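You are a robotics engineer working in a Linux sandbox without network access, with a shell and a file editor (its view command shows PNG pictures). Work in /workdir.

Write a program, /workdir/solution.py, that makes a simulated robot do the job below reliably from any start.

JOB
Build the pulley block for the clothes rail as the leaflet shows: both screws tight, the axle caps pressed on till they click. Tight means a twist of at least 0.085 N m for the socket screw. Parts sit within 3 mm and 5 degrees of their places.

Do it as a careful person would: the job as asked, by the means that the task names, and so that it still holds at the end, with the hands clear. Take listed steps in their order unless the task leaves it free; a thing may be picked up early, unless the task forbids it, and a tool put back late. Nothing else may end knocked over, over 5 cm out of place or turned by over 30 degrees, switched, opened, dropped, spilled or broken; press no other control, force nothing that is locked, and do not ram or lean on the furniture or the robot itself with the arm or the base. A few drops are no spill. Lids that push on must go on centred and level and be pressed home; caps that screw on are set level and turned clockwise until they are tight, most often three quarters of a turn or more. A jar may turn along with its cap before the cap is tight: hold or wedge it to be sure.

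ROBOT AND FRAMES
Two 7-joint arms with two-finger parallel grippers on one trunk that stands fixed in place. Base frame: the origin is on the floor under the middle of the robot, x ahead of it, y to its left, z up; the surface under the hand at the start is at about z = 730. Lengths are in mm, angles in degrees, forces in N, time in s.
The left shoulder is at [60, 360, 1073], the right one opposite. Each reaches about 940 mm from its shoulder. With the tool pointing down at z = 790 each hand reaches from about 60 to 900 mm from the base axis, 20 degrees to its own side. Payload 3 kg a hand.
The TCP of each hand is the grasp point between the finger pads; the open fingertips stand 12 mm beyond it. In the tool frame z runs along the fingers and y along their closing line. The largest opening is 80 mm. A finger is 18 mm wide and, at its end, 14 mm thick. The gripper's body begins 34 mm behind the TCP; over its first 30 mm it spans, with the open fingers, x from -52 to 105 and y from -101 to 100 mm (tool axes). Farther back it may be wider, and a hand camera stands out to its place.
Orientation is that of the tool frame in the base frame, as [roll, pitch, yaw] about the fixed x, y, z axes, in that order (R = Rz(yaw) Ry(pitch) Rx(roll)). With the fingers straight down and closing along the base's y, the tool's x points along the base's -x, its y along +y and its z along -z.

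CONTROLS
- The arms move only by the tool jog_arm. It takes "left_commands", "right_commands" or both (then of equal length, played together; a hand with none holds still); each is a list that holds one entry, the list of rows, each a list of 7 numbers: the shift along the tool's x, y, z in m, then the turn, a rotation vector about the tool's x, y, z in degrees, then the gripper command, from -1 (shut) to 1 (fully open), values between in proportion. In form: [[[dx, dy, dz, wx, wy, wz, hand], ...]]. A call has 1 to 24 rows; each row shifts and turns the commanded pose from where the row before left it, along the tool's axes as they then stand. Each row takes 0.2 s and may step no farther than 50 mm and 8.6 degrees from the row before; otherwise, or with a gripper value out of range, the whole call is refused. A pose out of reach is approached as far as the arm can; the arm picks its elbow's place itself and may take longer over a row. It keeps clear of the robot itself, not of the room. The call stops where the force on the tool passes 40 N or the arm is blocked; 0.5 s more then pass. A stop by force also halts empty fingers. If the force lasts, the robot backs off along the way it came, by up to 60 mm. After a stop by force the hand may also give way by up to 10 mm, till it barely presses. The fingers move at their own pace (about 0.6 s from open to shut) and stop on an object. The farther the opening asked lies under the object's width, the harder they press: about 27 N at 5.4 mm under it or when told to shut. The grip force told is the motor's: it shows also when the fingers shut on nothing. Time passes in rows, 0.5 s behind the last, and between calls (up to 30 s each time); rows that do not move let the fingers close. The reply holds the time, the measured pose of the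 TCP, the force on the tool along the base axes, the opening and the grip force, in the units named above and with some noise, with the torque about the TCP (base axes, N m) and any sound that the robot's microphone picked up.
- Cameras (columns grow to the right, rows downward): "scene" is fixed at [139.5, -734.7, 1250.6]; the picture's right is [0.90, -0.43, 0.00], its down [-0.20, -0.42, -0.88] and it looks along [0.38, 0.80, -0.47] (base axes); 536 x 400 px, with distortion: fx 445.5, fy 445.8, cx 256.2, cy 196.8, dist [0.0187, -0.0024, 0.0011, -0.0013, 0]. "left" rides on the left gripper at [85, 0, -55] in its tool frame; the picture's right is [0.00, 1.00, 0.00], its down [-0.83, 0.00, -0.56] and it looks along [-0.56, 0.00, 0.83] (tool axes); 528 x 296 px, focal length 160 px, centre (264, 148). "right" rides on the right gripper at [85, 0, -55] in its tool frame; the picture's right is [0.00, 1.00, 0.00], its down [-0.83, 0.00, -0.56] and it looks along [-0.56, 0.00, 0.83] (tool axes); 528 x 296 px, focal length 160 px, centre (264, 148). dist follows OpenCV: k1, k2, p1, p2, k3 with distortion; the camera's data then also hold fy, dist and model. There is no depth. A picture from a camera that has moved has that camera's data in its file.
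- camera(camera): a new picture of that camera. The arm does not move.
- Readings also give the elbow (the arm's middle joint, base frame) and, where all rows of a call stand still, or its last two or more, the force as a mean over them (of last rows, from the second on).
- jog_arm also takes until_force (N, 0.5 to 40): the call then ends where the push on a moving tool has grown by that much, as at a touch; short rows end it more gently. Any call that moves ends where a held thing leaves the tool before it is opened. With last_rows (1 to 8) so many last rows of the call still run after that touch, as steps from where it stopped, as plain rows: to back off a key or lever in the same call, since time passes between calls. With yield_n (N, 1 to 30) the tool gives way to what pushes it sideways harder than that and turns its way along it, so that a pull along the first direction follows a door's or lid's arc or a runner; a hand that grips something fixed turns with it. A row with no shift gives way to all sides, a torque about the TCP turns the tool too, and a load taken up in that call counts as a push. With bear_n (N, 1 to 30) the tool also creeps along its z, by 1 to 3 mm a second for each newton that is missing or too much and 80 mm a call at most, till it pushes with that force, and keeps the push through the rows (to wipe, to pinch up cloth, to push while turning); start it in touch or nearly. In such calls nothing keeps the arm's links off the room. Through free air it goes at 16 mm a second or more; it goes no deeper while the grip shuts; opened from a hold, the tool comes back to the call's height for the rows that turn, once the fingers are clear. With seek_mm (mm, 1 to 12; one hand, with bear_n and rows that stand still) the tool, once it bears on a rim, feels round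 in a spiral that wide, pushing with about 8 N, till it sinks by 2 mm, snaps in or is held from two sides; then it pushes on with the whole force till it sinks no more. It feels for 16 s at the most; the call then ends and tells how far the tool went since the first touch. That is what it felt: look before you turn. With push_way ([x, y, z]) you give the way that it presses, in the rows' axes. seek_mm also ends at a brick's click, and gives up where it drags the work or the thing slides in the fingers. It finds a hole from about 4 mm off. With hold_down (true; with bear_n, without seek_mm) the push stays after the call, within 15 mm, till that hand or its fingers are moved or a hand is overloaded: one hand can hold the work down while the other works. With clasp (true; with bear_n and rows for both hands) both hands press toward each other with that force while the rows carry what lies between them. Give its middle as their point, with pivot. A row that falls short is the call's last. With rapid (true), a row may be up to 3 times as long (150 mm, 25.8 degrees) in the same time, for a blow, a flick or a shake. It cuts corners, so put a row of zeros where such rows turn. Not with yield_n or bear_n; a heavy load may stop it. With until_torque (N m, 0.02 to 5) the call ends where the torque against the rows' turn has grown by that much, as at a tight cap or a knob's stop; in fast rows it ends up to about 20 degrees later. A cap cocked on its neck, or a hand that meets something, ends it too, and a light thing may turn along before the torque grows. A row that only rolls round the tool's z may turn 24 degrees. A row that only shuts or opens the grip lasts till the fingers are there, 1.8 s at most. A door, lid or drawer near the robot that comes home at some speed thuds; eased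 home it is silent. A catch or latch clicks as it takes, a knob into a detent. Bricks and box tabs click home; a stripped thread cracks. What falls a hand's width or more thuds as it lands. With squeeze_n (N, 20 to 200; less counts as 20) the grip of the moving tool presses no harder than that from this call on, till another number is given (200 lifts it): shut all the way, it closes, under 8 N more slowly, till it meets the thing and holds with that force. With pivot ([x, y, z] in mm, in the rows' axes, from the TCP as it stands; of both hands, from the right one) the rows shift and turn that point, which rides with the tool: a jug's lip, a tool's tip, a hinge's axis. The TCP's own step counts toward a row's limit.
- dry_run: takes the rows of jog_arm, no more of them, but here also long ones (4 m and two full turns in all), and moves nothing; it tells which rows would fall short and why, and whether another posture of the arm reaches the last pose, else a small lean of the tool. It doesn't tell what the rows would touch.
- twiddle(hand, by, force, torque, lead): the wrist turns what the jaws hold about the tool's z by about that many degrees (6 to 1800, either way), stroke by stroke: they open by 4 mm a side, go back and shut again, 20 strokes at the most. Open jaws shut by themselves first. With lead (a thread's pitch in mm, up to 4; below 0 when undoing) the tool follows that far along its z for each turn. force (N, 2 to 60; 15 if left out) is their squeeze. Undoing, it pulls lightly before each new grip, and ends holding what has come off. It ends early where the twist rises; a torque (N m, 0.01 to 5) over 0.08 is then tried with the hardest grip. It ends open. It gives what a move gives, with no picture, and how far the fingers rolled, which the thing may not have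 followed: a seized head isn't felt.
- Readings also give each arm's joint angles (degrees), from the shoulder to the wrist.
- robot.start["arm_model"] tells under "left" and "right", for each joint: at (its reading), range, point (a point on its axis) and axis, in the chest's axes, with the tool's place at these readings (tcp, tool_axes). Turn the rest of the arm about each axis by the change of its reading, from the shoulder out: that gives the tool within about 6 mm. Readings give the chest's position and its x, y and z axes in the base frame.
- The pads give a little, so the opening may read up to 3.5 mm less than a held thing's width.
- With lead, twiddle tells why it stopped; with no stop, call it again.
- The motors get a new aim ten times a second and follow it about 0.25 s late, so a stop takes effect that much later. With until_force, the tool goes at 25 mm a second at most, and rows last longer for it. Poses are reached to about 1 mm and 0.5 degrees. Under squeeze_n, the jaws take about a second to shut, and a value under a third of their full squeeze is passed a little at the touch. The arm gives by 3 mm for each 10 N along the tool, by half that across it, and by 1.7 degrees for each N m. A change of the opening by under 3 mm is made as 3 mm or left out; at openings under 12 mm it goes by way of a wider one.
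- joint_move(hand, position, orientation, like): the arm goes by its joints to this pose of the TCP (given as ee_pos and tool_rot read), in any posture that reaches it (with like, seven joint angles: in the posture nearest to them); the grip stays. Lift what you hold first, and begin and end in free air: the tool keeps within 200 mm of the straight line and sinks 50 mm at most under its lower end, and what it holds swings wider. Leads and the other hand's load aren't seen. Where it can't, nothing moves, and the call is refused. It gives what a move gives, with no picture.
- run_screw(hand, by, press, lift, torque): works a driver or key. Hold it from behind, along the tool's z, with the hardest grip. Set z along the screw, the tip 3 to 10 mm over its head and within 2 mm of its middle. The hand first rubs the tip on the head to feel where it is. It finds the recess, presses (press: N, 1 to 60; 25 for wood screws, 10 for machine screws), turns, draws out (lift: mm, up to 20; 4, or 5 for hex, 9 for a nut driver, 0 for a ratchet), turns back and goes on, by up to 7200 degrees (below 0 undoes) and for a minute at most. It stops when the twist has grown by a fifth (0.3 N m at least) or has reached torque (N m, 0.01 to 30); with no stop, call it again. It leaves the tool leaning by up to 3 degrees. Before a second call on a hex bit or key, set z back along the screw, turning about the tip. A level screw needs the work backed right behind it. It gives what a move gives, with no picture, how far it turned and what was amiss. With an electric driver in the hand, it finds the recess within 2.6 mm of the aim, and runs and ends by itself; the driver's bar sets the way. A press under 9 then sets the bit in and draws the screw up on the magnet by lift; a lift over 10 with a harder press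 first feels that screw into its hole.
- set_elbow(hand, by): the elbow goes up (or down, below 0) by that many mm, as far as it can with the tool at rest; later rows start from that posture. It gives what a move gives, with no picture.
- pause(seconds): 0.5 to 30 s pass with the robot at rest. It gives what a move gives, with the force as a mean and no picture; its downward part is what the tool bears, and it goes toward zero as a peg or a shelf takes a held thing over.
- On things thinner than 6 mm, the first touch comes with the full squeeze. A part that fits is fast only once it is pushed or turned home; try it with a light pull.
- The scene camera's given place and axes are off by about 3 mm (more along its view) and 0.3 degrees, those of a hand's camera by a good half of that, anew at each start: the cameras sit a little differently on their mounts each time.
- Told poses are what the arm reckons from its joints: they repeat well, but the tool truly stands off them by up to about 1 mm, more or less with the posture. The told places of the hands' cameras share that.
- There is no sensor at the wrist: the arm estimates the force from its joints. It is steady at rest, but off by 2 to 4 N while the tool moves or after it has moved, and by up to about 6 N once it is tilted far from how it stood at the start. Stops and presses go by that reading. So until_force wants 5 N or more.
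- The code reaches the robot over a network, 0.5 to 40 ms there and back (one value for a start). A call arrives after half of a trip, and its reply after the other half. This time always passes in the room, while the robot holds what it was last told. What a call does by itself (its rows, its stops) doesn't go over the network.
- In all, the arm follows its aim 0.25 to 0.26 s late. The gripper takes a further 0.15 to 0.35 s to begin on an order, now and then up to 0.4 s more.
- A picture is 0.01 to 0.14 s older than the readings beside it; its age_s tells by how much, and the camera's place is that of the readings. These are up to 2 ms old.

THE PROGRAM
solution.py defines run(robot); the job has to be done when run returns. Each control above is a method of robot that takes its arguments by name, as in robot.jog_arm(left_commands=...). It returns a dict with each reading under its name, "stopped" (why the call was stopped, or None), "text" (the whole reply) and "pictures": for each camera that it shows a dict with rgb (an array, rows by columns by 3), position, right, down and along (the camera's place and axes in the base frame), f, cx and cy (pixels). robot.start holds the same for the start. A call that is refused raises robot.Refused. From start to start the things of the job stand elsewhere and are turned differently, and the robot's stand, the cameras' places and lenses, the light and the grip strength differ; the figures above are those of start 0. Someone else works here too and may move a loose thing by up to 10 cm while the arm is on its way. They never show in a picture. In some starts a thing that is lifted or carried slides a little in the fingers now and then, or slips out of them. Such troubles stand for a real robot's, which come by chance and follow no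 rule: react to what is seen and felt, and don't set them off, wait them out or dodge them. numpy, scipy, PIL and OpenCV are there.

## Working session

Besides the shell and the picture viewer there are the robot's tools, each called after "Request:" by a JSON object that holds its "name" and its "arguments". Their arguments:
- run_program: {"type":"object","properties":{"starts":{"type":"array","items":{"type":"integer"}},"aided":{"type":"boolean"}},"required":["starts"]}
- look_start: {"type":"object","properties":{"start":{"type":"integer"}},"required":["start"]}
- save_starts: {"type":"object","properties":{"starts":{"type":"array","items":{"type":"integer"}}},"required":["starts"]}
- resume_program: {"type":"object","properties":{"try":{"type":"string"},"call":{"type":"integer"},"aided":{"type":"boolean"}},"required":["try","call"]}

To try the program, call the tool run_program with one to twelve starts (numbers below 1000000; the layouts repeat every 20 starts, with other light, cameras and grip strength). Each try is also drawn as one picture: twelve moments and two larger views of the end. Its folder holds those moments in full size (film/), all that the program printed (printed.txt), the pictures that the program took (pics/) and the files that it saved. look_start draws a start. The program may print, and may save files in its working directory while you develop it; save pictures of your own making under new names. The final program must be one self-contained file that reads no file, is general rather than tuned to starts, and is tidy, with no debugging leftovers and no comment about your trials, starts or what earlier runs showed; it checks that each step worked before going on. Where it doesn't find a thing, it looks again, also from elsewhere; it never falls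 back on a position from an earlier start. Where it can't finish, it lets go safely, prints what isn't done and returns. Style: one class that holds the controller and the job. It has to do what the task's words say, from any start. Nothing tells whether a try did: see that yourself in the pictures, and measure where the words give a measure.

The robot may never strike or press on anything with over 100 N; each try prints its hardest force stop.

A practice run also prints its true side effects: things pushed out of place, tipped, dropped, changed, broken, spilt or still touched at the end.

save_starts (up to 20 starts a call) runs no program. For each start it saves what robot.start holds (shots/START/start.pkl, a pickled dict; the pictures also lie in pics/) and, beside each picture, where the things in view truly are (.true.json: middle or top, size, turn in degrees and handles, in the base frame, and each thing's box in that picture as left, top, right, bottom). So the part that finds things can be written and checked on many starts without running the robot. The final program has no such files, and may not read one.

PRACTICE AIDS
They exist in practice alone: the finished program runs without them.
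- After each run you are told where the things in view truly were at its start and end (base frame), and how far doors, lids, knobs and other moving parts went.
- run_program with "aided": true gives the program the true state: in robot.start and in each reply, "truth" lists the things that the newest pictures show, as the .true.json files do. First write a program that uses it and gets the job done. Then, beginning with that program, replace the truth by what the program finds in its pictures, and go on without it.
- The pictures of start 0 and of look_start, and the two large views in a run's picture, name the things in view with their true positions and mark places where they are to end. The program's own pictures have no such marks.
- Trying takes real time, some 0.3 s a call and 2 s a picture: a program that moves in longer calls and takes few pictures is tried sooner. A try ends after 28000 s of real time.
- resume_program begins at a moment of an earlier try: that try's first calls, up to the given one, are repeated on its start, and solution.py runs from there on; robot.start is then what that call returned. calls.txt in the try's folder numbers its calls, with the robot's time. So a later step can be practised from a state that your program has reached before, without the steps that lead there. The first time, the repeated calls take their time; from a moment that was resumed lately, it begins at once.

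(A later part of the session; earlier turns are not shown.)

```bash
cd /workdir/dev; cat p2.py
```

```text
class PulleyBuilder:
    """Finds the parts with the hand cameras and puts the pulley block together, one hand at a time.

    A thing is a record of its body, its place (None while it is held or missing), the point where it was last
    known to be, its home in a rack and its goal in the block. A RuntimeError is a snag: the step is tried again.
    """

    ATTEMPTS = 10
    REACH = 780
    SURVEY = [(-130, 170, 950), (70, 200, 950), (-40, 340, 960)]
    WIDER_SURVEY = [(-130, 40, 900), (-130, 400, 920), (40, 60, 920), (130, 420, 940)]

    def __init__(self, robot):
        self.robot = robot
        self.reading = robot.start
        self.hand = 'left'
        self.aim = {hand: self.tool(hand) for hand in SIDES}
        self.opening = {hand: 80 for hand in SIDES}
        self.mount = {hand: np.eye(4) for hand in SIDES}
        self.board_colour = {}
        self.frames = {}
        self.first_views = {}
        self.ground = np.full((1100, 1400), TABLE, np.float32)
        self.things = []
        self.guesses = []
        self.held = None
        self.attempt, self.margin = 0, 3
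        self.snapped = False
        self.chance = np.random.default_rng(0)

    # The job

    def build(self):
        steps = [('find the bench and the parts', self.prepare)]
        steps += [(f'fit the {body.name}', self.fit, body, seat) for body, seat in STACK]
        steps += [('fit the upper cheek', self.cover)]
        steps += [('insert a screw', self.fit, SCREW, seat) for seat in SCREW_SEATS]
        steps += [('run a screw in', self.run_in, seat) for seat in SCREW_SEATS]
        steps += [('tighten a screw', self.tighten, seat) for seat in SCREW_SEATS]
        steps += [('put the screwdriver back', self.fit, DRIVER, DRIVER_HOME)]
        for seat in CAP_SEATS:
            steps += [('set an axle cap on', self.fit, CAP, seat), ('press an axle cap home', self.press, seat)]
        while steps and self.persist(*steps[0]):
            steps.pop(0)
        self.persist('put down what the hand holds', self.let_go)
        self.persist('take the hands away', self.park)
        print('Not done: ' + '; '.join(step[0] for step in steps) if steps else 'The pulley block is built.')

    def persist(self, title, step, *arguments):
        """Try a step until it works; tells whether it did."""
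        self.margin = 3
        for self.attempt in range(self.ATTEMPTS):
            try:
                step(*arguments)
                return True
            except (RuntimeError, self.robot.Refused) as snag:
                print(f'Trying to {title}: {snag}')
        return False

    def prepare(self):
        self.hand = 'left'
        self.park()
        self.hand = 'right'
        self.find_bench()
        self.calibrate()
        self.use('left')
        self.calibrate()
        self.spot_loose_parts(self.first_views['right'] + self.first_views['left'])

    def fit(self, body, seat):
        """Bring a part of this kind to its seat in the block."""
        self.let_go()
        spare = [thing for thing in self.things if thing.body is body and thing.goal in (None, seat)]
        thing = min(spare, key=lambda thing: (thing.goal is None, np.linalg.norm(thing.near - self.tool()[:3, 3])))
        thing.goal = seat
        if body.colour == 'steel' and not thing.overview:
            thing.overview = self.overlook(thing)
        if self.fetch(thing, seat):
            self.insert(self.held.target)
            self.check_seated(thing, seat)

    def cover(self):
        """Put the upper cheek on; after a snag, first make sure of the two parts that it rests on."""
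        self.let_go()
        cheek = self.thing(UPPER_CHEEK)
        if self.attempt and cheek.place is not None and np.linalg.norm((cheek.near - self.frame()[:3, 3])[:2]) > 80:
            for body, seat in STACK[-2:]:
                self.fit(body, seat)
        self.fit(UPPER_CHEEK, COVER_SEAT)

    def fetch(self, thing, seat):
        """Take a thing so that it can go into a seat, first righting it where needed. False if it sits there already."""
        for _ in range(5):
            views = self.find(thing)
            if thing.seat == seat == thing.goal:
                return False
            if lean_of(thing.place) < 5 and self.take(thing, self.ways_into(thing, seat, 0 if thing.body.stands else 2.5), views):
                return True
            if thing.level and not thing.body.stands and self.take(thing, self.ways_into(thing, thing.home, 8), views):
                self.insert(self.held.target)
            elif self.take(thing, self.ways_aside(thing), views):
                self.set_down(self.held.target)
            else:
                self.sweep(thing)
        raise RuntimeError(f'the {thing.body.name} does not come to stand upright')

    def check_seated(self, thing, seat):
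        place = self.frame() @ pose(seat)
        self.travel(raised(self.tool(), 25))
        views, terrain = [self.picture()], self.terrain(thing)
        fit = confirm(views, thing.body, place, terrain)
        if fit.share < thing.body.clear + 0.05 or not sits_at(views, fit, place, thing.body.play, terrain):
            self.find(thing)
            if thing.seat != seat:
                raise RuntimeError(f'the {thing.body.name} is not in its seat')
        thing.place, thing.seat = place, seat

    def run_in(self, seat):
        """Turn a screw in with the fingertips, in strokes of two thirds of a turn, and feel that its head is down."""
        head = carry(self.frame(), [*seat[:2], TIGHT_HEAD])
        start = tool_pose(head + [0, 0, 8], easy_yaw(self.hand, head) + 120)
        self.travel(start, 20)
        self.descend(start)
        turn = np.array([0, 0, 24 / 360, 0, 0, 24])
        stroke = [[0] * 7] + [[*turn, 0]] * 10 + [[0] * 6 + [20]] + [[*-turn, 20]] * 10
        for _ in range(10):
            if self.jog(stroke):
                raise RuntimeError('the hand was stopped in a stroke')
        self.move(raised(start, 11))
        self.set_fingers(0)
        self.move(start, stride=2, until_force=6)
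        if self.tool()[2, 3] > head[2] + FINGERTIP + 1.5:
            raise RuntimeError('the head is not down yet')

    def tighten(self, seat):
        """Set the driver into a screw and turn till the twist is well over what is asked."""
        driver = self.thing(DRIVER)
        if not (self.held and self.held.racked and self.attempt % 4 < 3):
            self.let_go()
            self.fetch(driver, driver.home)
        head = carry(self.frame(), [*seat[:2], TIGHT_HEAD])
        heading = (tool_pose(head, easy_yaw(self.hand, head) + 70) @ self.held.hold)[:2, 0]
        target = pose(head - DRIVER_TIP, np.degrees(np.arctan2(*heading[::-1])))
        on_cheek = nudged(target, [*self.frame()[:2, 0] * 14, -6, 0, 0, 0])
        self.travel(on_cheek @ np.linalg.inv(self.held.hold))
        self.note_slide(self.lower(on_cheek, 6, stride=1.2))
        self.screw_down(self.sight(target, 20, slack=0.6 if self.attempt else 1.4))

    def screw_down(self, target):
        """Turn the driver in short strokes, steering its tip round on the screw's head till it sinks into the socket."""
        hold, width, twists = self.held.hold, self.read('width'), [0]
        stroke = hold @ pose(yaw=-12) @ np.linalg.inv(hold)
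        start = target @ np.linalg.inv(hold)
        self.move(raised(start, 8))
        self.settle(start)
        self.move(raised(start, -5), stride=1, until_force=6)
        for count in range(17):
            miss = carry(target, DRIVER_TIP) - carry(self.tool() @ hold, DRIVER_TIP)
            depth = miss[2]
            twists.append(self.read('moment')[2] if depth > 2.5 and count else 0)
            if depth > 5.5 or (count > 8 and depth < 0.8):
                raise RuntimeError('the driver missed the socket')
            if depth > 2.5 and (np.mean(twists[-2:]) > 0.28 or self.read('width') > width + 0.7):
                self.move(self.tool() @ hold @ pose(yaw=6) @ np.linalg.inv(hold), rest=1)
                return
            steer = np.r_[miss[:2], 0, 0, 0, 0] + hop(count // 2 * (1 + self.attempt % 3))
            self.move(nudged(self.tool() @ stroke, steer * (depth < 0.8)), rest=3, bear_n=8)
        raise RuntimeError('the screw is not tight yet')

    def press(self, seat):
        """Press a cap home with the shut fingers, slowly, till it clicks."""
        top = carry(self.frame(), seat) + [0, 0, 6.5]
        touch = tool_pose(top + [0, 0, FINGERTIP], tool_angles(self.hand, self.tool())[0])
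        self.travel(touch, 0)
        self.settle(touch)
        self.move(raised(touch, 2), stride=3, until_force=6)
        self.move(raised(touch, -12), stride=0.7, until_force=32 if self.attempt else 26)
        if not self.snapped and (self.attempt == 0 or self.tool()[2, 3] > touch[2, 3] - 0.5):
            raise RuntimeError('the cap did not click')
        self.snapped = False

    def let_go(self):
        """Put what the hand holds back into its rack or, where that has failed, on a free spot."""
        if self.held and self.held.racked:
            self.held.racked = False
            self.insert(self.held.origin)
        elif self.held:
            self.set_down(self.ways_down(self.held)[0].target)

    # Handling

    def take(self, thing, ways, views):
        """Grip a thing in the first of some ways that the arm can go; tells whether there was one."""
        way = next((way for way in ways[:12] if self.can_go([way.tool, way.target @ np.linalg.inv(way.hold)])), None)
        if way is None:
            return False
        body, terrain = thing.body, self.terrain(thing)
        self.travel(way.tool, way.opening)
        view = self.picture()
        last = confirm([view], body, thing.place, terrain)
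        if last.share < min(0.3, 0.6 * thing.share) or np.linalg.norm(last.place[:3, 3] - thing.place[:3, 3]) > body.play + 1:
            raise RuntimeError(f'the {body.name} is no longer where it was')
        if thing.seat and not body.stands:
            shift = carry(self.frame(), thing.seat) - thing.place[:3, 3]
        else:
            shift = (confirm(views + [view], body, thing.place, terrain, span=1).place - thing.place)[:3, 3] * [1, 1, 0]
        tool = nudged(way.tool, [*shift, 0, 0, 0])
        self.descend(tool)
        self.set_fingers(0)
        width = self.read('width')
        if width < 3 or (lean_of(thing.place) < 5 and way.width == body.width and not -4 < width - body.width < 1.5):
            self.set_fingers(way.opening)
            raise RuntimeError(f'the fingers closed to {width:.0f} mm on the {body.name}')
        miss = np.linalg.inv(self.tool()) @ tool
        hold = pose(miss[:3, 3] * [1, 0, 1], pitch=np.degrees(miss[0, 2])) @ way.hold
        self.held = Record(thing=thing, hold=hold, width=width, opening=way.opening, target=way.target, origin=tool @ way.hold,
                           racked=thing.seat is not None and thing.seat == thing.home)
        thing.place = thing.seat = None
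        return True

    def sight(self, target, height=0, slack=np.inf):
        """Look at the held thing above a target: corrects its hold, and gives the target as the cheek under it lies."""
        held, host = self.held, self.thing(UPPER_CHEEK if self.thing(UPPER_CHEEK).seat == COVER_SEAT else LOWER_CHEEK)
        self.travel(raised(target, height) @ np.linalg.inv(held.hold))
        view, place = self.picture(), self.frame() @ pose(host.seat)
        in_profile = abs(held.hold[2, 2]) > 0.7
        if in_profile and held.thing.body.tip:
            held.hold = fit_tip(view, held.thing.body, self.tool(), held.hold, slack)
        elif in_profile:
            held.hold = fit_held(view, held.thing.body, self.tool(), held.hold)
        if held.thing.body is UPPER_CHEEK or np.linalg.norm((target - place)[:2, 3]) > 80:
            return target
        hide_body(view.clear, view, held.thing.body, self.tool() @ held.hold, 1)
        fit = settle_on_edges([view], host.body, place, [1, 1, 0, 0, 0, 1.5], self.terrain(host))
        trust = 0 if fit.share < 0.3 else 0.5 if host.body is UPPER_CHEEK else 1
        return nudged(target, trust * offset(target, fit.place @ np.linalg.inv(place) @ target))

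    def insert(self, target):
        """Put the held thing into a seat and let go of it."""
        body = self.held.thing.body
        if not (self.push_in(self.sight(target)) if body.stands else self.feed(target)):
            raise RuntimeError(f'the {body.name} does not go into its seat')
        self.release()

    def push_in(self, target):
        """Push the held thing down, feeling for the way in where it lands on a rim; tells whether it went in."""
        if self.lower(target, 6) < 1.8 or self.lower(target, 9) < 1.8:
            return True
        self.jog([[0] * 7] * 3, bear_n=10, seek_mm=3, push_way=(-self.tool()[2, :3]).tolist())
        return self.lower(nudged(target, offset(target, self.tool() @ self.held.hold) * [1, 1, 0, 0, 0, 0]), 9) < 1.8

    def feed(self, target):
        """Peck a rod gently into its hole, as a steady push would tilt it in the fingers; tells whether it went in."""
        depth = -clearance(self.terrain(), self.held.thing.body.rims, target)
        entered = max(depth - 6, depth / 3)
        for count, slack in (4, np.inf), (9, 1.4), (20, 1.4):
            mouth = self.sight(target, depth + 20, slack)
            self.move(raised(mouth, depth + 9) @ np.linalg.inv(self.held.hold))
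            place, gap = self.peck(mouth, count, entered)
            if gap < entered:
                return gap < depth / 3 or self.peck(nudged(target, offset(mouth, place)), 12, depth / 3)[1] < depth / 3
            self.note_slide(gap - depth)
        return False

    def peck(self, target, count, enough):
        """Try the held rod at and round a pose till it sinks to some height above it; gives the last pose and the least height."""
        axes, gaps = pose(yaw=tool_angles(self.hand, self.tool())[0]), []
        for index in range(count):
            self.move(raised(self.tool(), 2.5 * (index > 0)))
            place = nudged(target, [*carry(axes, hop(index)[:3] * [1.3, 0.8, 0]), 0, 0, 0])
            gaps.append(self.lower(place, 5 + self.attempt % 3, stride=1))
            if gaps[-1] < enough:
                break
        return place, min(gaps)

    def note_slide(self, gap):
        """Correct the hold of a rod that stands on something while it should still be a gap above it."""
        if gap > 1.5:
            self.held.hold = np.linalg.inv(self.tool()) @ raised(self.tool() @ self.held.hold, -gap - 0.2)

    def lower(self, target, force, stride=3):
        """Let the held thing down toward a pose till it meets something; gives the height that is left."""
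        tool = target @ np.linalg.inv(self.held.hold)
        self.settle(tool)
        self.move(raised(tool, -2), stride=stride, until_force=force)
        return self.tool()[2, 3] - tool[2, 3]

    def sweep(self, thing):
        """Push a thing that the fingers cannot get round toward open ground, with the side of the shut fingers."""
< truncated lines 290-458 >
...nd in SIDES}
                self.furnish()
                return
        raise RuntimeError('the two cheeks are not to be seen')

    def map_ground(self):
        self.ground[:] = TABLE
        stamp(self.ground, FIXTURES, self.frame())

    def furnish(self):
        """Enter the fixtures and all the things that the job begins with."""
        frame = self.frame()
        self.map_ground()
        self.things = [Record(body=body, home=home, goal=None, seat=home, place=frame @ pose(home), near=carry(frame, home), overview=None)
                       for body, home in CHEEKS + RACKED]
        self.things += [Record(body=body, home=None, goal=None, seat=None, place=None, near=carry(frame, (-100, 0, BOARD)), overview=None)
                        for body in LOOSE]

    def survey(self, stations):
        views = []
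        for x, y, z in stations:
            self.travel(tool_pose(carry(self.frame(), (x, y * SIDES[self.hand], z))))
            views.append(self.picture())
        return views

    def overlook(self, thing):
        """Pictures from four sides of the ground between a rod's home and its goal, by which to tell later where it fell."""
        self.use('left' if thing.home[1] > 0 else 'right')
        middle, views = carry(self.frame(), np.add(thing.home, thing.goal) / 2), []
        for turn in np.array([120, 40, -40, -120]) * SIDES[self.hand]:
            self.travel(tool_pose([*middle[:2], 875], easy_yaw(self.hand, middle) + turn) @ pose((30, 0, 0)), 24)
            views.append(self.picture())
            hide_body(views[-1].clear, views[-1], thing.body, self.frame() @ pose(thing.home), 2)
        return views

    def search(self, wider):
        """Pictures of the table by both hands: the first ones anew, with stress on what has changed, or from wider round."""
        views = []
        for hand in sorted(SIDES, key=lambda hand: hand != self.hand):
            self.use(hand)
            if wider:
                views += self.survey(self.WIDER_SURVEY)
                continue
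            for earlier in self.first_views[hand]:
                self.travel(earlier.tool)
                views.append(self.picture())
                favour_news(views[-1], earlier)
        return views

    def calibrate(self):
        """Learn how the camera sits on the hand and where this arm finds the bench; keeps the pictures of the table."""
        side, frame = SIDES[self.hand], self.frame()
        views = self.survey(self.SURVEY[::-1])
        for yaw, x in (70 * side, 49), (0, 85), (-90 * side, 49):
            self.travel(tool_pose(carry(frame, (x, 0, 830)), yaw))
            views.append(self.picture())
        self.mount[self.hand], frame = fit_mount(views, frame)
        board = carry(frame, grid(280, 10) * [0.5, 1, 1] + [0, 0, BOARD])
        self.board_colour[self.hand] = colour_of(views[:3], board)
        for view in views:
            view.camera = view.told @ self.mount[self.hand]
            view.colours = colour_maps(view, self.board_colour[self.hand])
        if edge_support(views[3:], UPPER_CHEEK, frame @ pose(CHEEKS[1][1]))[0] < 0.2:
            raise RuntimeError('the pictures of the cheeks do not agree')
        self.frames[self.hand], self.first_views[self.hand] = frame, views[:3]
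        self.furnish()

    def candidates(self, views, thing, count, least):
        """Fits of a thing to what the pictures show on the table beside the other things, the best first."""
        body, terrain, fits = thing.body, self.terrain(thing), []
        known = [other for other in self.things if other is not thing and other.place is not None]
        xs, ys = np.meshgrid(np.arange(-228, 260, 3.0), np.arange(-540, 541, 3.0), indexing='ij')
        area = carry(self.frame(), np.stack([xs, ys, 0 * xs], -1))
        area[..., 2] = cv2.erode(heights_at(terrain, area), np.ones((13, 13))) + 8
        for peak in colour_peaks(views, body, area, known, count):
            fit = recognise(best_views(views, peak)[:2], body, peak, terrain, 8)
            if fit.share > least and all(np.linalg.norm(fit.middle - other.near) > 12 for other in known):
                fits.append(fit)
        fits.sort(key=lambda fit: -fit.merit)
        return [fit for index, fit in enumerate(fits) if all(np.linalg.norm(fit.middle - other.middle) > 12 for other in fits[:index])]

    def spot_loose_parts(self, views):
        for body in {body.name: body for body in LOOSE}.values():
            alike = [thing for thing in self.things if thing.body is body]
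            for thing, fit in zip(alike, self.candidates(views, alike[0], len(alike) + 6, 0.35)):
                thing.place, thing.near = fit.place, fit.middle

    def find(self, thing):
        """Look closely at a thing where it was last; failing that, search the table for it. Gives the close pictures."""
        thing.seat = None
        fits = [self.inspect(thing, thing.near)]
        if thing.overview and not (fits[0].certain and fits[0].seat):
            trace = trace_rod(self.overlook(thing), thing.overview, thing.near, self.terrain(thing), self.chance)
            if trace.votes > 1.4:
                fits.append(self.inspect(thing, trace.middle, trace.axis))
                fits[-1].certain |= fits[-1].share > (0.2 if trace.votes > 2.5 else 0.29)
        for scope, tries, least in ('near', 1, 0.3), ('table', 4, 0.15), ('wider', 4, 0.15):
            if not fits[-1].certain:
                views = fits[0].views if scope == 'near' else self.search(scope == 'wider')
                for lead in self.candidates(views, thing, 6, least)[:tries]:
                    if not fits[-1].certain:
                        fits.append(self.inspect(thing, lead.middle))
        fit = fits[-1]
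        if not fit.certain:
            fit = max(fits, key=lambda fit: fit.share - 0.1 * sum(np.linalg.norm(fit.middle - guess) < 15 for guess in self.guesses))
            fit = self.inspect(thing, fit.middle)
            self.guesses.append(fit.middle)
            if fit.share < 0.25:
                raise RuntimeError(f'the {thing.body.name} is not to be found')
        thing.place, thing.near, thing.seat, thing.level, thing.share = fit.place, fit.middle, fit.seat, fit.level, fit.share
        return fit.views

    def inspect(self, thing, point, axis=None):
        """Look at a point from two sides; gives the best fit of a thing there, with the pictures."""
        body, goal = thing.body, carry(self.frame(), thing.goal or thing.home)
        self.use(min(SIDES, key=lambda hand: reach_to(hand, point) - 40 * (hand == self.hand)
                     + 1000 * (reach_to(hand, goal) > self.REACH - 10) + 2000 * (reach_to(hand, point) > self.REACH - 10)))
        views, terrain, fits = self.look_round(thing, point), self.terrain(thing), []
        for seat, play in (thing.goal, body.play), (thing.home, max(body.play, 3.5)):
            if seat and np.linalg.norm((carry(self.frame(), seat) - point)[:2]) < 30:
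                fits.append(confirm(views, body, self.frame() @ pose(seat), terrain))
                if sits_at(views, fits[-1], self.frame() @ pose(seat), play, terrain):
                    fits[-1].seat = seat
                    fits[-1].merit += 1
        if not any(fit.seat and fit.share > body.clear + 0.13 for fit in fits):
            fits.append(recognise(views, body, point, terrain, 10 if axis is None else 4, axis))
        fit = max(fits, key=lambda fit: fit.merit)
        fit.views, fit.certain = views, fit.share > (body.clear if fit.seat else 0.42) and fit.merit > 1.4
        return fit

    def look_round(self, thing, point):
        terrain, stations, views = self.terrain(thing), [], []
        roomy, points = self.airway(), hand_points(0, self.opening[self.hand])
        for yaw, pitch in itertools.product(easy_yaw(self.hand, point) + np.arange(-135, 136, 15), (0, 18)):
            tool = tool_pose(point, yaw, pitch) @ pose((-35, 0, -30 - min(thing.body.radius, 60)))
            tool = raised(tool, max(0, -clearance(roomy, points, tool)))
            ray = np.linspace(point, carry(tool, CAMERA_IN_HAND), 60)[8:]
            hidden = (heights_at(terrain, ray) > ray[:, 2] + 5).any()
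            stations.append((yaw, tool, tool[2, 3] + 200 * hidden + 0.8 * pitch + 2 * self.strain(tool)))
        now = tool_angles(self.hand, self.tool())[0]
        pairs = [pair for pair in itertools.permutations(stations, 2) if 70 < abs(pair[0][0] - pair[1][0]) < 95]
        for _, tool, _ in min(pairs, key=lambda pair: pair[0][2] + pair[1][2] + 0.05 * abs(pair[0][0] - now)):
            self.travel(tool)
            views.append(self.picture())
        return views

    # Moving

    def read(self, name, hand=None):
        return self.reading[f'{hand or self.hand}_{name}']

    def tool(self, hand=None):
        return pose(self.read('ee_pos', hand), *self.read('tool_rot', hand)[::-1])

    def use(self, hand):
        """Change hands. The two arms find the bench in slightly different places, and the map moves along with it."""
        if hand != self.hand:
            self.park()
            shift, self.hand = self.frames[hand] @ np.linalg.inv(self.frame()), hand
            self.map_ground()
            for thing in self.things:
                thing.near, thing.place = carry(shift, thing.near), None if thing.place is None else shift @ thing.place

    def park(self):
        self.travel(tool_pose((330, 450 * SIDES[self.hand], 1000)))

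    def airway(self):
        """The heights over which the hand and its load travel."""
        return np.maximum(widened(self.terrain(), 12), BOARD + 22) + 10

    def course(self, start, end, spacing):
        """Poses on the straight way between two poses, spacing mm or a quarter as many degrees apart."""
        ends = np.array([[*tool[:3, 3], *tool_angles(self.hand, tool)] for tool in (start, end)])
        change = ends[1] - ends[0]
        count = int(max(np.linalg.norm(change[:3]), 4.1 * np.linalg.norm(change[3:])) / spacing) + 1
        return [tool_pose(values[:3], *values[3:]) for values in np.linspace(*ends, count + 1)]

    def travel(self, target, opening=None):
        """Go to a pose, or to the lowest clear point above it, passing just over what stands in the way."""
        opening = self.opening[self.hand] if opening is None else opening
        airway, points = self.airway(), hand_points(0, max(opening, self.read('width')))
        if self.held:
            points = np.vstack([points, carry(self.held.hold, self.held.thing.body.rims)])
        path = [raised(tool, max(0, -clearance(airway, points, tool))) for tool in self.course(self.tool(), target, 12 if self.held else 16)]
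        target = path[-1]
        heights = maximum_filter1d([tool[2, 3] for tool in path], 5)
        heights = np.minimum(np.maximum.accumulate(heights), np.maximum.accumulate(heights[::-1])[::-1])
        path = [raised(tool, height - tool[2, 3]) for tool, height in zip(path, heights)]
        for _ in range(2):
            if self.tool()[2, 3] < heights[0] - 4:
                self.move(path[0])
        self.opening[self.hand] = opening
        stopped = self.jog(self.rows_through(path[2:-1:2] + [path[-1], target], 45) + [[0] * 6 + [opening]])
        if stopped or np.linalg.norm(self.tool()[:3, 3] - target[:3, 3]) > 15:
            self.unwind()
            raise RuntimeError(f'the {self.hand} hand did not get through')

    def unwind(self):
        """Rise, and bring the arm back into the posture that it began with."""
        self.move(raised(self.tool(), 80))
        self.reading = self.robot.joint_move(hand=self.hand, position=[420, 220 * SIDES[self.hand], 1050], orientation=[180, 0, 180],
                                             like=self.robot.start['arm_model'][self.hand]['at'])
        self.aim[self.hand] = self.tool()

    def settle(self, tool):
        """Bring the hand exactly above a pose."""
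        for _ in range(2):
            above = raised(tool, self.aim[self.hand][2, 3] - tool[2, 3])
            if np.linalg.norm(offset(self.aim[self.hand], above)) > 0.5:
                self.move(above)

    def move(self, target, stride=30, rest=0, **options):
        return self.jog(self.rows_through([target], stride) + [[0] * 6 + [self.opening[self.hand]]] * rest, **options)

    def set_fingers(self, opening):
        self.opening[self.hand] = opening
        self.jog([[0] * 6 + [opening]] * 2)

    def rows_through(self, path, stride, swing=8):
        """Rows of a shift (mm), a turn (degrees) and an opening (mm) that lead from here through some poses."""
        rows = []
        for start, end in zip([self.aim[self.hand]] + path, path):
            step = np.linalg.inv(start) @ end
            turn = Rotation.from_matrix(step[:3, :3]).as_rotvec(degrees=True)
            count = int(max(np.linalg.norm(step[:3, 3]) / stride, np.linalg.norm(turn) / swing)) + 1
            for index in range(count):
                shift = Rotation.from_rotvec(-turn * index / count, degrees=True).apply(step[:3, 3])
                rows.append([*shift / count, *turn / count, self.opening[self.hand]])
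        return rows

    def commands(self, rows):
        scaled = np.array(rows) / [1000, 1000, 1000, 1, 1, 1, 40] - [0, 0, 0, 0, 0, 0, 1]
        return {f'{self.hand}_commands': [scaled.tolist()]}

    def can_go(self, poses):
        path = [tool for start, end in zip([self.tool()] + poses, poses) for tool in self.course(start, end, 300)[1:]]
        return 'every row is in reach' in self.robot.dry_run(**self.commands(self.rows_through(path, 1000, 180)))['text']

    def follow_aim(self, rows, exact):
        """Keep track of the commanded pose. The arm scatters about it, so a reading only draws it part of the way."""
        aim = self.aim[self.hand]
        for row in rows:
            aim = aim @ nudged(np.eye(4), row[:6])
        miss = offset(aim, self.tool())
        self.aim[self.hand] = nudged(aim, miss * (0.3 if exact and np.linalg.norm(miss) < 1.8 else 1))

    def jog(self, rows, **options):
        """Play rows; tells whether something stopped them."""
        for first in range(0, len(rows), 24):
            self.reading = self.robot.jog_arm(**self.commands(rows[first:first + 24]), **options)
            self.follow_aim(rows[first:first + 24], exact=not self.reading['stopped'] and 'bear_n' not in options)
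            self.snapped |= 'heard' in self.reading['text'] and 'snap' in self.reading['text']
            if self.held and self.read('width') < 3:
                held, self.held = self.held, None
                held.thing.near = carry(self.tool() @ held.hold, held.thing.body.middle)
                held.thing.near[2] = heights_at(self.terrain(), held.thing.near) + 8
                raise RuntimeError(f'the {held.thing.body.name} slipped from the fingers')
            if self.reading['stopped']:
                return True
        return False


def run(robot):
    PulleyBuilder(robot).build()
```

```bash
cd /workdir/dev; sed -n 286,462p p2.py
```

```text
        return self.tool()[2, 3] - tool[2, 3]

    def sweep(self, thing):
        """Push a thing that the fingers cannot get round toward open ground, with the side of the shut fingers."""
        start, end = self.way_to_sweep(thing)
        self.travel(start, 0)
        self.descend(start)
        self.move(end, stride=4, until_force=10)
        thing.near = thing.near + 0.8 * (self.tool() - start)[:3, 3]

    def set_down(self, target):
        tool = target @ np.linalg.inv(self.held.hold)
        self.travel(tool)
        self.move(tool, stride=3, until_force=6)
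        self.release()

    def release(self):
        held, self.held = self.held, None
        held.thing.place = self.tool() @ held.hold
        held.thing.near = carry(held.thing.place, held.thing.body.middle)
        self.set_fingers(min(80, held.width + 10))

    def descend(self, tool):
        self.settle(tool)
        for force in 7, 11:
            self.move(tool, stride=4, until_force=force)
            if self.tool()[2, 3] < tool[2, 3] + 1.5:
                return
        raise RuntimeError('the hand met something on its way down')

    # Planning

    def strain(self, tool):
        """How awkward a pose is for the arm; infinite where it is out of range."""
        yaw, pitch, roll = tool_angles(self.hand, tool)
        turn = abs(yaw - easy_yaw(self.hand, tool[:3, 3]))
        reach = reach_to(self.hand, tool[:3, 3])
        outward = tool[:2, 2] @ (tool[:2, 3] - SHOULDERS[self.hand]) / reach
        cramp = max(0, 295 - reach_to(self.hand, carry(tool, FLANGE_IN_HAND)))
        if turn > 145 or abs(roll) > 20 or not -40 < pitch < 72 or outward > 0.35 or cramp > 60 or reach > self.REACH:
            return np.inf
        return 0.03 * turn + 0.2 * max(0, turn - 110) + 0.5 * abs(pitch) + abs(roll) + 0.4 * cramp + self.attempt * 3 * self.chance.random()

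    def surroundings(self, thing, place):
        """What stands round a thing at a place, widened by the room that the hand needs and that it likes."""
        terrain = self.terrain(thing)
        cover = np.zeros_like(terrain)
        stamp(cover, thing.body, place)
        terrain[cover > 0] = TABLE
        return widened(terrain, self.margin), widened(terrain, 9)

    def grips(self, thing):
        """The ways to grip a thing where it lies, the best first."""
        body, found = thing.body, []
        near, roomy = self.surroundings(thing, thing.place)
        upright = lean_of(thing.place) < 45
        ends = [thing.place] + [thing.place @ pose(pitch=180)] * (body.two_ended and not upright)
        top = body.solids[:, 6].max()
        heights = [body.grip] if upright else [0] if body.stands else [0, 19]
        spins = body.spins if upright or not body.round else range(0, 360, 15)
        for place, height, spin, tilt in itertools.product(ends, heights, spins, range(-180, 180, 5)):
            tool = place @ tool_pose((0, 0, height), spin, tilt)
            if tool[2, 2] > -0.5 or self.strain(tool) == np.inf:
                continue
            slant = np.clip(tool_angles(self.hand, tool)[1] / 20, -1, 1)
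            across = carry(np.linalg.inv(tool) @ place, body.rims)[:, 1]
            tool = tool @ pose((4.5 * slant, (across.min() + across.max()) / 2, -5 - 2.5 * abs(slant)))
            width = body.width if body.round else round(np.ptp(across))
            opening = min(80, np.ptp(across) + (14 if upright or body.stands else 11))
            spare = 2.5 + (0.8 * (top - body.grip) if upright else 2.2 - 1.5 * abs(slant))
            points = hand_points(width, opening)
            rise = max(0, 1 - clearance(near, points, tool))
            tool = raised(tool, rise)
            hold = np.linalg.inv(tool) @ place
            if rise <= spare and distance(body, carry(np.linalg.inv(hold), GRIPPER)).min() > 1:
                cost = self.strain(tool) + 3 * rise + 20 * (clearance(roomy, points, tool) < 0)
                found.append(Record(cost=cost, thing=thing, tool=tool, hold=hold, width=width, opening=opening))
        return sorted(found, key=lambda grip: grip.cost)

    def ways_into(self, thing, seat, slack):
        """The ways to bring a thing straight into a seat, or to within a slack above it, the best first."""
        near, roomy = self.surroundings(thing, self.frame() @ pose(seat))
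        ways = []
        for grip in self.grips(thing)[:40 if lean_of(thing.place) < 5 else None]:
            points = hand_points(grip.width, grip.width + 10)
            for turn in thing.body.turns:
                target = self.frame() @ pose(seat, turn)
                tool = target @ np.linalg.inv(grip.hold)
                cost = self.strain(tool)
                rise = np.inf if cost == np.inf else max(0, 0.5 - clearance(near, points, tool))
                if rise <= slack:
                    swing = abs(tool_angles(self.hand, tool)[0] - tool_angles(self.hand, grip.tool)[0])
                    cost += grip.cost + 0.03 * swing + rise + 20 * (clearance(roomy, points, raised(tool, rise)) < 0)
                    ways.append(Record(**{**vars(grip), 'cost': cost, 'target': raised(target, rise)}))
        return sorted(ways, key=lambda way: way.cost)

    def ways_aside(self, thing):
        """The ways to move a thing to a free spot and to turn it toward how it should stand, the best first."""
        grips = self.grips(thing)
        wanted = 0 if thing.body.stands else 88
        grips.sort(key=lambda grip: 0.2 * grip.cost + min(abs(lean_of(tool_pose((0, 0, 0), 0, pitch) @ grip.hold) - wanted)
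                                                          for pitch in range(-30, 51, 5)))
        return sorted((way for grip in grips[:6] for way in self.ways_down(grip)[:3]), key=lambda way: way.cost)

    def ways_down(self, grip):
        """The ways to set a thing down on a free spot of the board in a given grip, the best first."""
        body, terrain, ways = grip.thing.body, self.terrain(grip.thing), []
        room = room_on(terrain == BOARD)
        spots = carry(self.frame(), grid(280, 20))
        spots = spots[[max(reach_to(hand, spot) for hand in SIDES) < self.REACH and spot[0] > 330 for spot in spots]]
        costs = np.linalg.norm(spots - grip.thing.near, axis=1) - 20 * np.minimum(heights_at(room, spots), body.radius + 45)
        spot, near = spots[np.argmin(costs)], widened(terrain, 6)
        points = hand_points(grip.width, grip.width + 10)
        for turn, pitch in itertools.product(range(-135, 136, 15), range(-35, 56, 5)):
            tool = tool_pose(spot, easy_yaw(self.hand, spot) + turn, pitch)
            tool[:2, 3] += spot[:2] - carry(tool @ grip.hold, body.middle)[:2]
            tool = raised(tool, -clearance(terrain, body.rims, tool @ grip.hold))
            drop = max(0, 0.5 - clearance(near, points, tool))
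            target = raised(tool, drop) @ grip.hold
            cost = abs(lean_of(target) - (0 if body.stands else 88)) + 1.5 * drop + 0.05 * abs(abs(turn) - 90) + 0.1 * self.strain(tool)
            ways.append(Record(**{**vars(grip), 'cost': cost + 0.2 * getattr(grip, 'cost', 0), 'target': target}))
        return sorted(ways, key=lambda way: way.cost)

    def way_to_sweep(self, thing):
        """Two poses between which the shut fingers push a thing into the most room."""
        body, terrain, points = thing.body, self.terrain(thing), hand_points(0, 0)
        rims, others, everything = carry(thing.place, body.rims), widened(terrain, self.margin - 1), widened(self.terrain(), self.margin - 1)
        room = np.minimum(room_on(terrain <= BOARD), 45) + 0.3 * np.minimum(room_on(terrain < BOARD + 43), 120)
        steps = sorted(itertools.product(range(0, 360, 15), (30, 50, 75)), key=lambda step: 0.05 * step[1] + 4 * self.chance.random()
                       - heights_at(room, carry(pose(yaw=step[0]), (step[1], 0, 0)) + rims).mean())
        sunk, parts = min(0, clearance(terrain, body.rims, thing.place)), np.linspace(0, 1, 9)
        yaws = easy_yaw(self.hand, thing.near) + np.array(sorted(range(-135, 136, 15), key=abs))
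        for heading, length in steps:
            lane = pose(thing.near, heading)
            step = np.r_[lane[:3, 0] * length, 0, 0, 0]
            if min(clearance(terrain, body.rims, nudged(thing.place, step * part)) for part in parts[2:]) < sunk - 1.5:
                continue
            for pitch, back, aside, yaw in itertools.product((0, 18), np.arange(17, body.radius + 24, 6), (0, 7, -7), yaws):
                start = tool_pose(carry(lane, (-back, aside, 0)), yaw, pitch) @ pose((0, 0, -FINGERTIP))
                gap = clearance(everything, points, start)
                if gap > 1:
                    gap = min(gap, *(clearance(others, points, nudged(start, step * part)) for part in parts))
                if gap > 1 and self.strain(start) < np.inf:
                    start = raised(start, 1.5 - min(gap, thing.near[2] - rims[:, 2].min()))
                    return start, nudged(start, step)
        self.margin = 1
        raise RuntimeError(f'the hand finds no room at the {body.name}')

    # Seeing

    def frame(self):
        return self.frames[self.hand]

    def thing(self, body):
        return next(thing for thing in self.things if thing.body is body)

    def terrain(self, without=None):
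        terrain = self.ground.copy()
        for thing in self.things:
            if thing is not without and thing.place is not None:
                stamp(terrain, thing.body, thing.place)
        return terrain

    def picture(self):
        shot = self.robot.camera(camera=self.hand)['pictures'][self.hand]
        return hand_view(shot, self.tool(), self.read('width'), self.mount[self.hand], self.board_colour.get(self.hand))

    def find_bench(self):
        for point in (500, -40, 1030), (600, -200, 1060), (600, 60, 1060), (380, -100, 1000):
            self.travel(tool_pose(point))
            frame = match_bench(self.picture())
            if frame is not None:
                self.frames = {hand: frame for hand in SIDES}
                self.furnish()
                return
        raise RuntimeError('the two cheeks are not to be seen')
```

```bash
cd /workdir/dev; cat build.py; cat lg.sh; cat x_rods.py; cat smoke.py; ls ../tries 2>/dev/null | tail -3; ls .. 
```

```text
"""build.py [final | extra.py]"""
import sys, os
os.chdir(os.path.dirname(os.path.abspath(__file__)))
text = '\n\n\n'.join(open(f).read().strip('\n') for f in ('p1.py', 'p_shapes.py', 'p_hand.py', 'p_bench.py', 'p2.py')) + '\n'
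open('core.py', 'w').write(text)
if sys.argv[1:] == ['final']:
    text = ''.join(l for l in text.splitlines(True) if not l.rstrip().endswith('# DEV'))
else:
    text += '\n\n' + open('devlog.py').read() + ''.join('\n\n' + open(f).read() for f in sys.argv[1:])
compile(text, 'solution.py', 'exec')
open('../solution.py', 'w').write(text)
print(len(text.splitlines()), 'lines')
#!/bin/bash
# lg.sh RUN FROM TO
awk -v a=$2 -v b=$3 '$1>=a && $1<=b' /workdir/runs/$1/log.txt | grep -v -E "  pic |dry_run" | sed -e "s/[a-z]* joints allow[^]]*\]//; s/{'bear_n': 8}/B/; s/{'until_force': \([0-9]*\)}/U\1/; s/HELD truth-est/H/; s/truth-est/T/; s/  */ /g; s/jog //; s/stopped in row.*/STOP/; s/ Mz [-0-9.]* / /; s/array//g; s/ lean 0 / /; s/ [0-9.]*s$//; s/\[ /[/g" | cut -c1-${4:-170}
def MAIN(b):
    global LIMIT
    rng = np.random.default_rng(int(b.robot.start['pictures']['scene']['rgb'].sum()))
    plan, jog, out = [], b.jog, []
    def drop(rows, **options):
        name = b.held and b.held.thing.body.name
        if name in plan and not options and len(rows) > 2 and np.abs(np.array(rows)[:, :2]).sum() > 40:
            plan.remove(name); k = int(rng.integers(0, min(len(rows), 21))); held = b.held
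            b.log('DROP', name, k, len(rows))
            rows = [list(r) for r in rows[:k + 3]]
            for r in rows[k:]: r[6] = min(80, held.width + 16)
            b.held = None; jog(rows); jog([[0] * 6 + [min(80, held.width + 16)]]); 
            b.opening[b.hand] = min(80, held.width + 16)
            held.thing.near = carry(b.tool() @ held.hold, held.thing.body.middle)
            held.thing.near[2] = heights_at(b.terrain(), held.thing.near) + 8
            raise RuntimeError(f'DRILL the {name} slipped')
        return jog(rows, **options)
    b.jog = drop
    def step(title, *a, drops=None):
        global LIMIT
        t = b.reading['clock']; LIMIT = t + 330; ok = False
        if drops: plan.append(drops)
        try:
            with __import__('contextlib').redirect_stdout(__import__('io').StringIO()): ok = b.persist(title, *a)
        except TimeoutError: b.log('TIMEOUT')
        except Exception: b.log(_tb.format_exc())
        if drops or not ok: out.append('%s:%s(%d s, %d)' % (title, 'ok' if ok else 'FAIL', b.reading['clock'] - t, b.attempt))
        LIMIT = b.reading['clock'] + 100
        if not ok and b.held:
            held, b.held = b.held, None
            b.travel(tool_pose((330, 400 * SIDES[b.hand], 800))); b.set_fingers(60)
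        return ok
    PulleyBuilder.ATTEMPTS = 6
    step('prepare', b.prepare)
    a, s = rng.integers(0, 2, 2)
    for k in 0, 1: step('axle', b.fit, *STACK[k], drops='axle' if k == a else None)
    for k in 6, 7: step('part', b.fit, *STACK[k])
    if step('cover', b.cover):
        for k in range(s + 1):
            if step('screw', b.fit, SCREW, SCREW_SEATS[k], drops='socket screw' if k == s else None) and k < s: step('run', b.run_in, SCREW_SEATS[k])
    def carry_driver():
        driver = b.thing(DRIVER)
        if not b.held: b.fetch(driver, driver.home)
        b.travel(tool_pose(carry(b.frame(), (0, -65, 905)), easy_yaw(b.hand, carry(b.frame(), (0, -65, 905))) + 70))
    if step('driver', carry_driver, drops='hex screwdriver'): step('return', b.return_driver)
    print(*out)
"""smoke.py: runs ../solution.py's MAIN (dev build) on the mock, with the logging, in /tmp/smoke"""
import os,sys,runpy,importlib.util
import mock
from mock import *
Ls=layouts(); spec=importlib.util.spec_from_file_location('sol','../solution.py'); sol=importlib.util.module_from_spec(spec)
src=open('../solution.py').read(); head,tail=src.split('import pickle as _pickle',1)
m=Mock(Ls[int(sys.argv[1])],0,1); b=attach(m); os.makedirs('/tmp/smoke',exist_ok=True); os.chdir('/tmp/smoke')
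rd=m.read
def read(*a):
    r=rd(*a); r.update({h+'_contact_force':[0,0,0] for h in SIDES}); return r
m.read=read; m.start=read(None); m.start['pictures']={'scene':{'rgb':np.full(3,int(sys.argv[1]))}}
core.PulleyBuilder=type(b); core.match_bench.score=0
tail=tail.replace("def crop(views, fit, title):","def crop(views, fit, title):\n        return").replace("    wrap_held()\n","").replace("    wrap_trace()\n","")
exec('import pickle as _pickle'+tail,vars(core)); core.run(m)
print(os.popen("grep -E 'DROP|SNAG|Error|TIMEOUT|END' log.txt | cut -c1-120 | head -20").read())
a.png
b.png
dev
layouts.txt
m0.png
m1.png
pics
runs
shots
solution.py
start0
```

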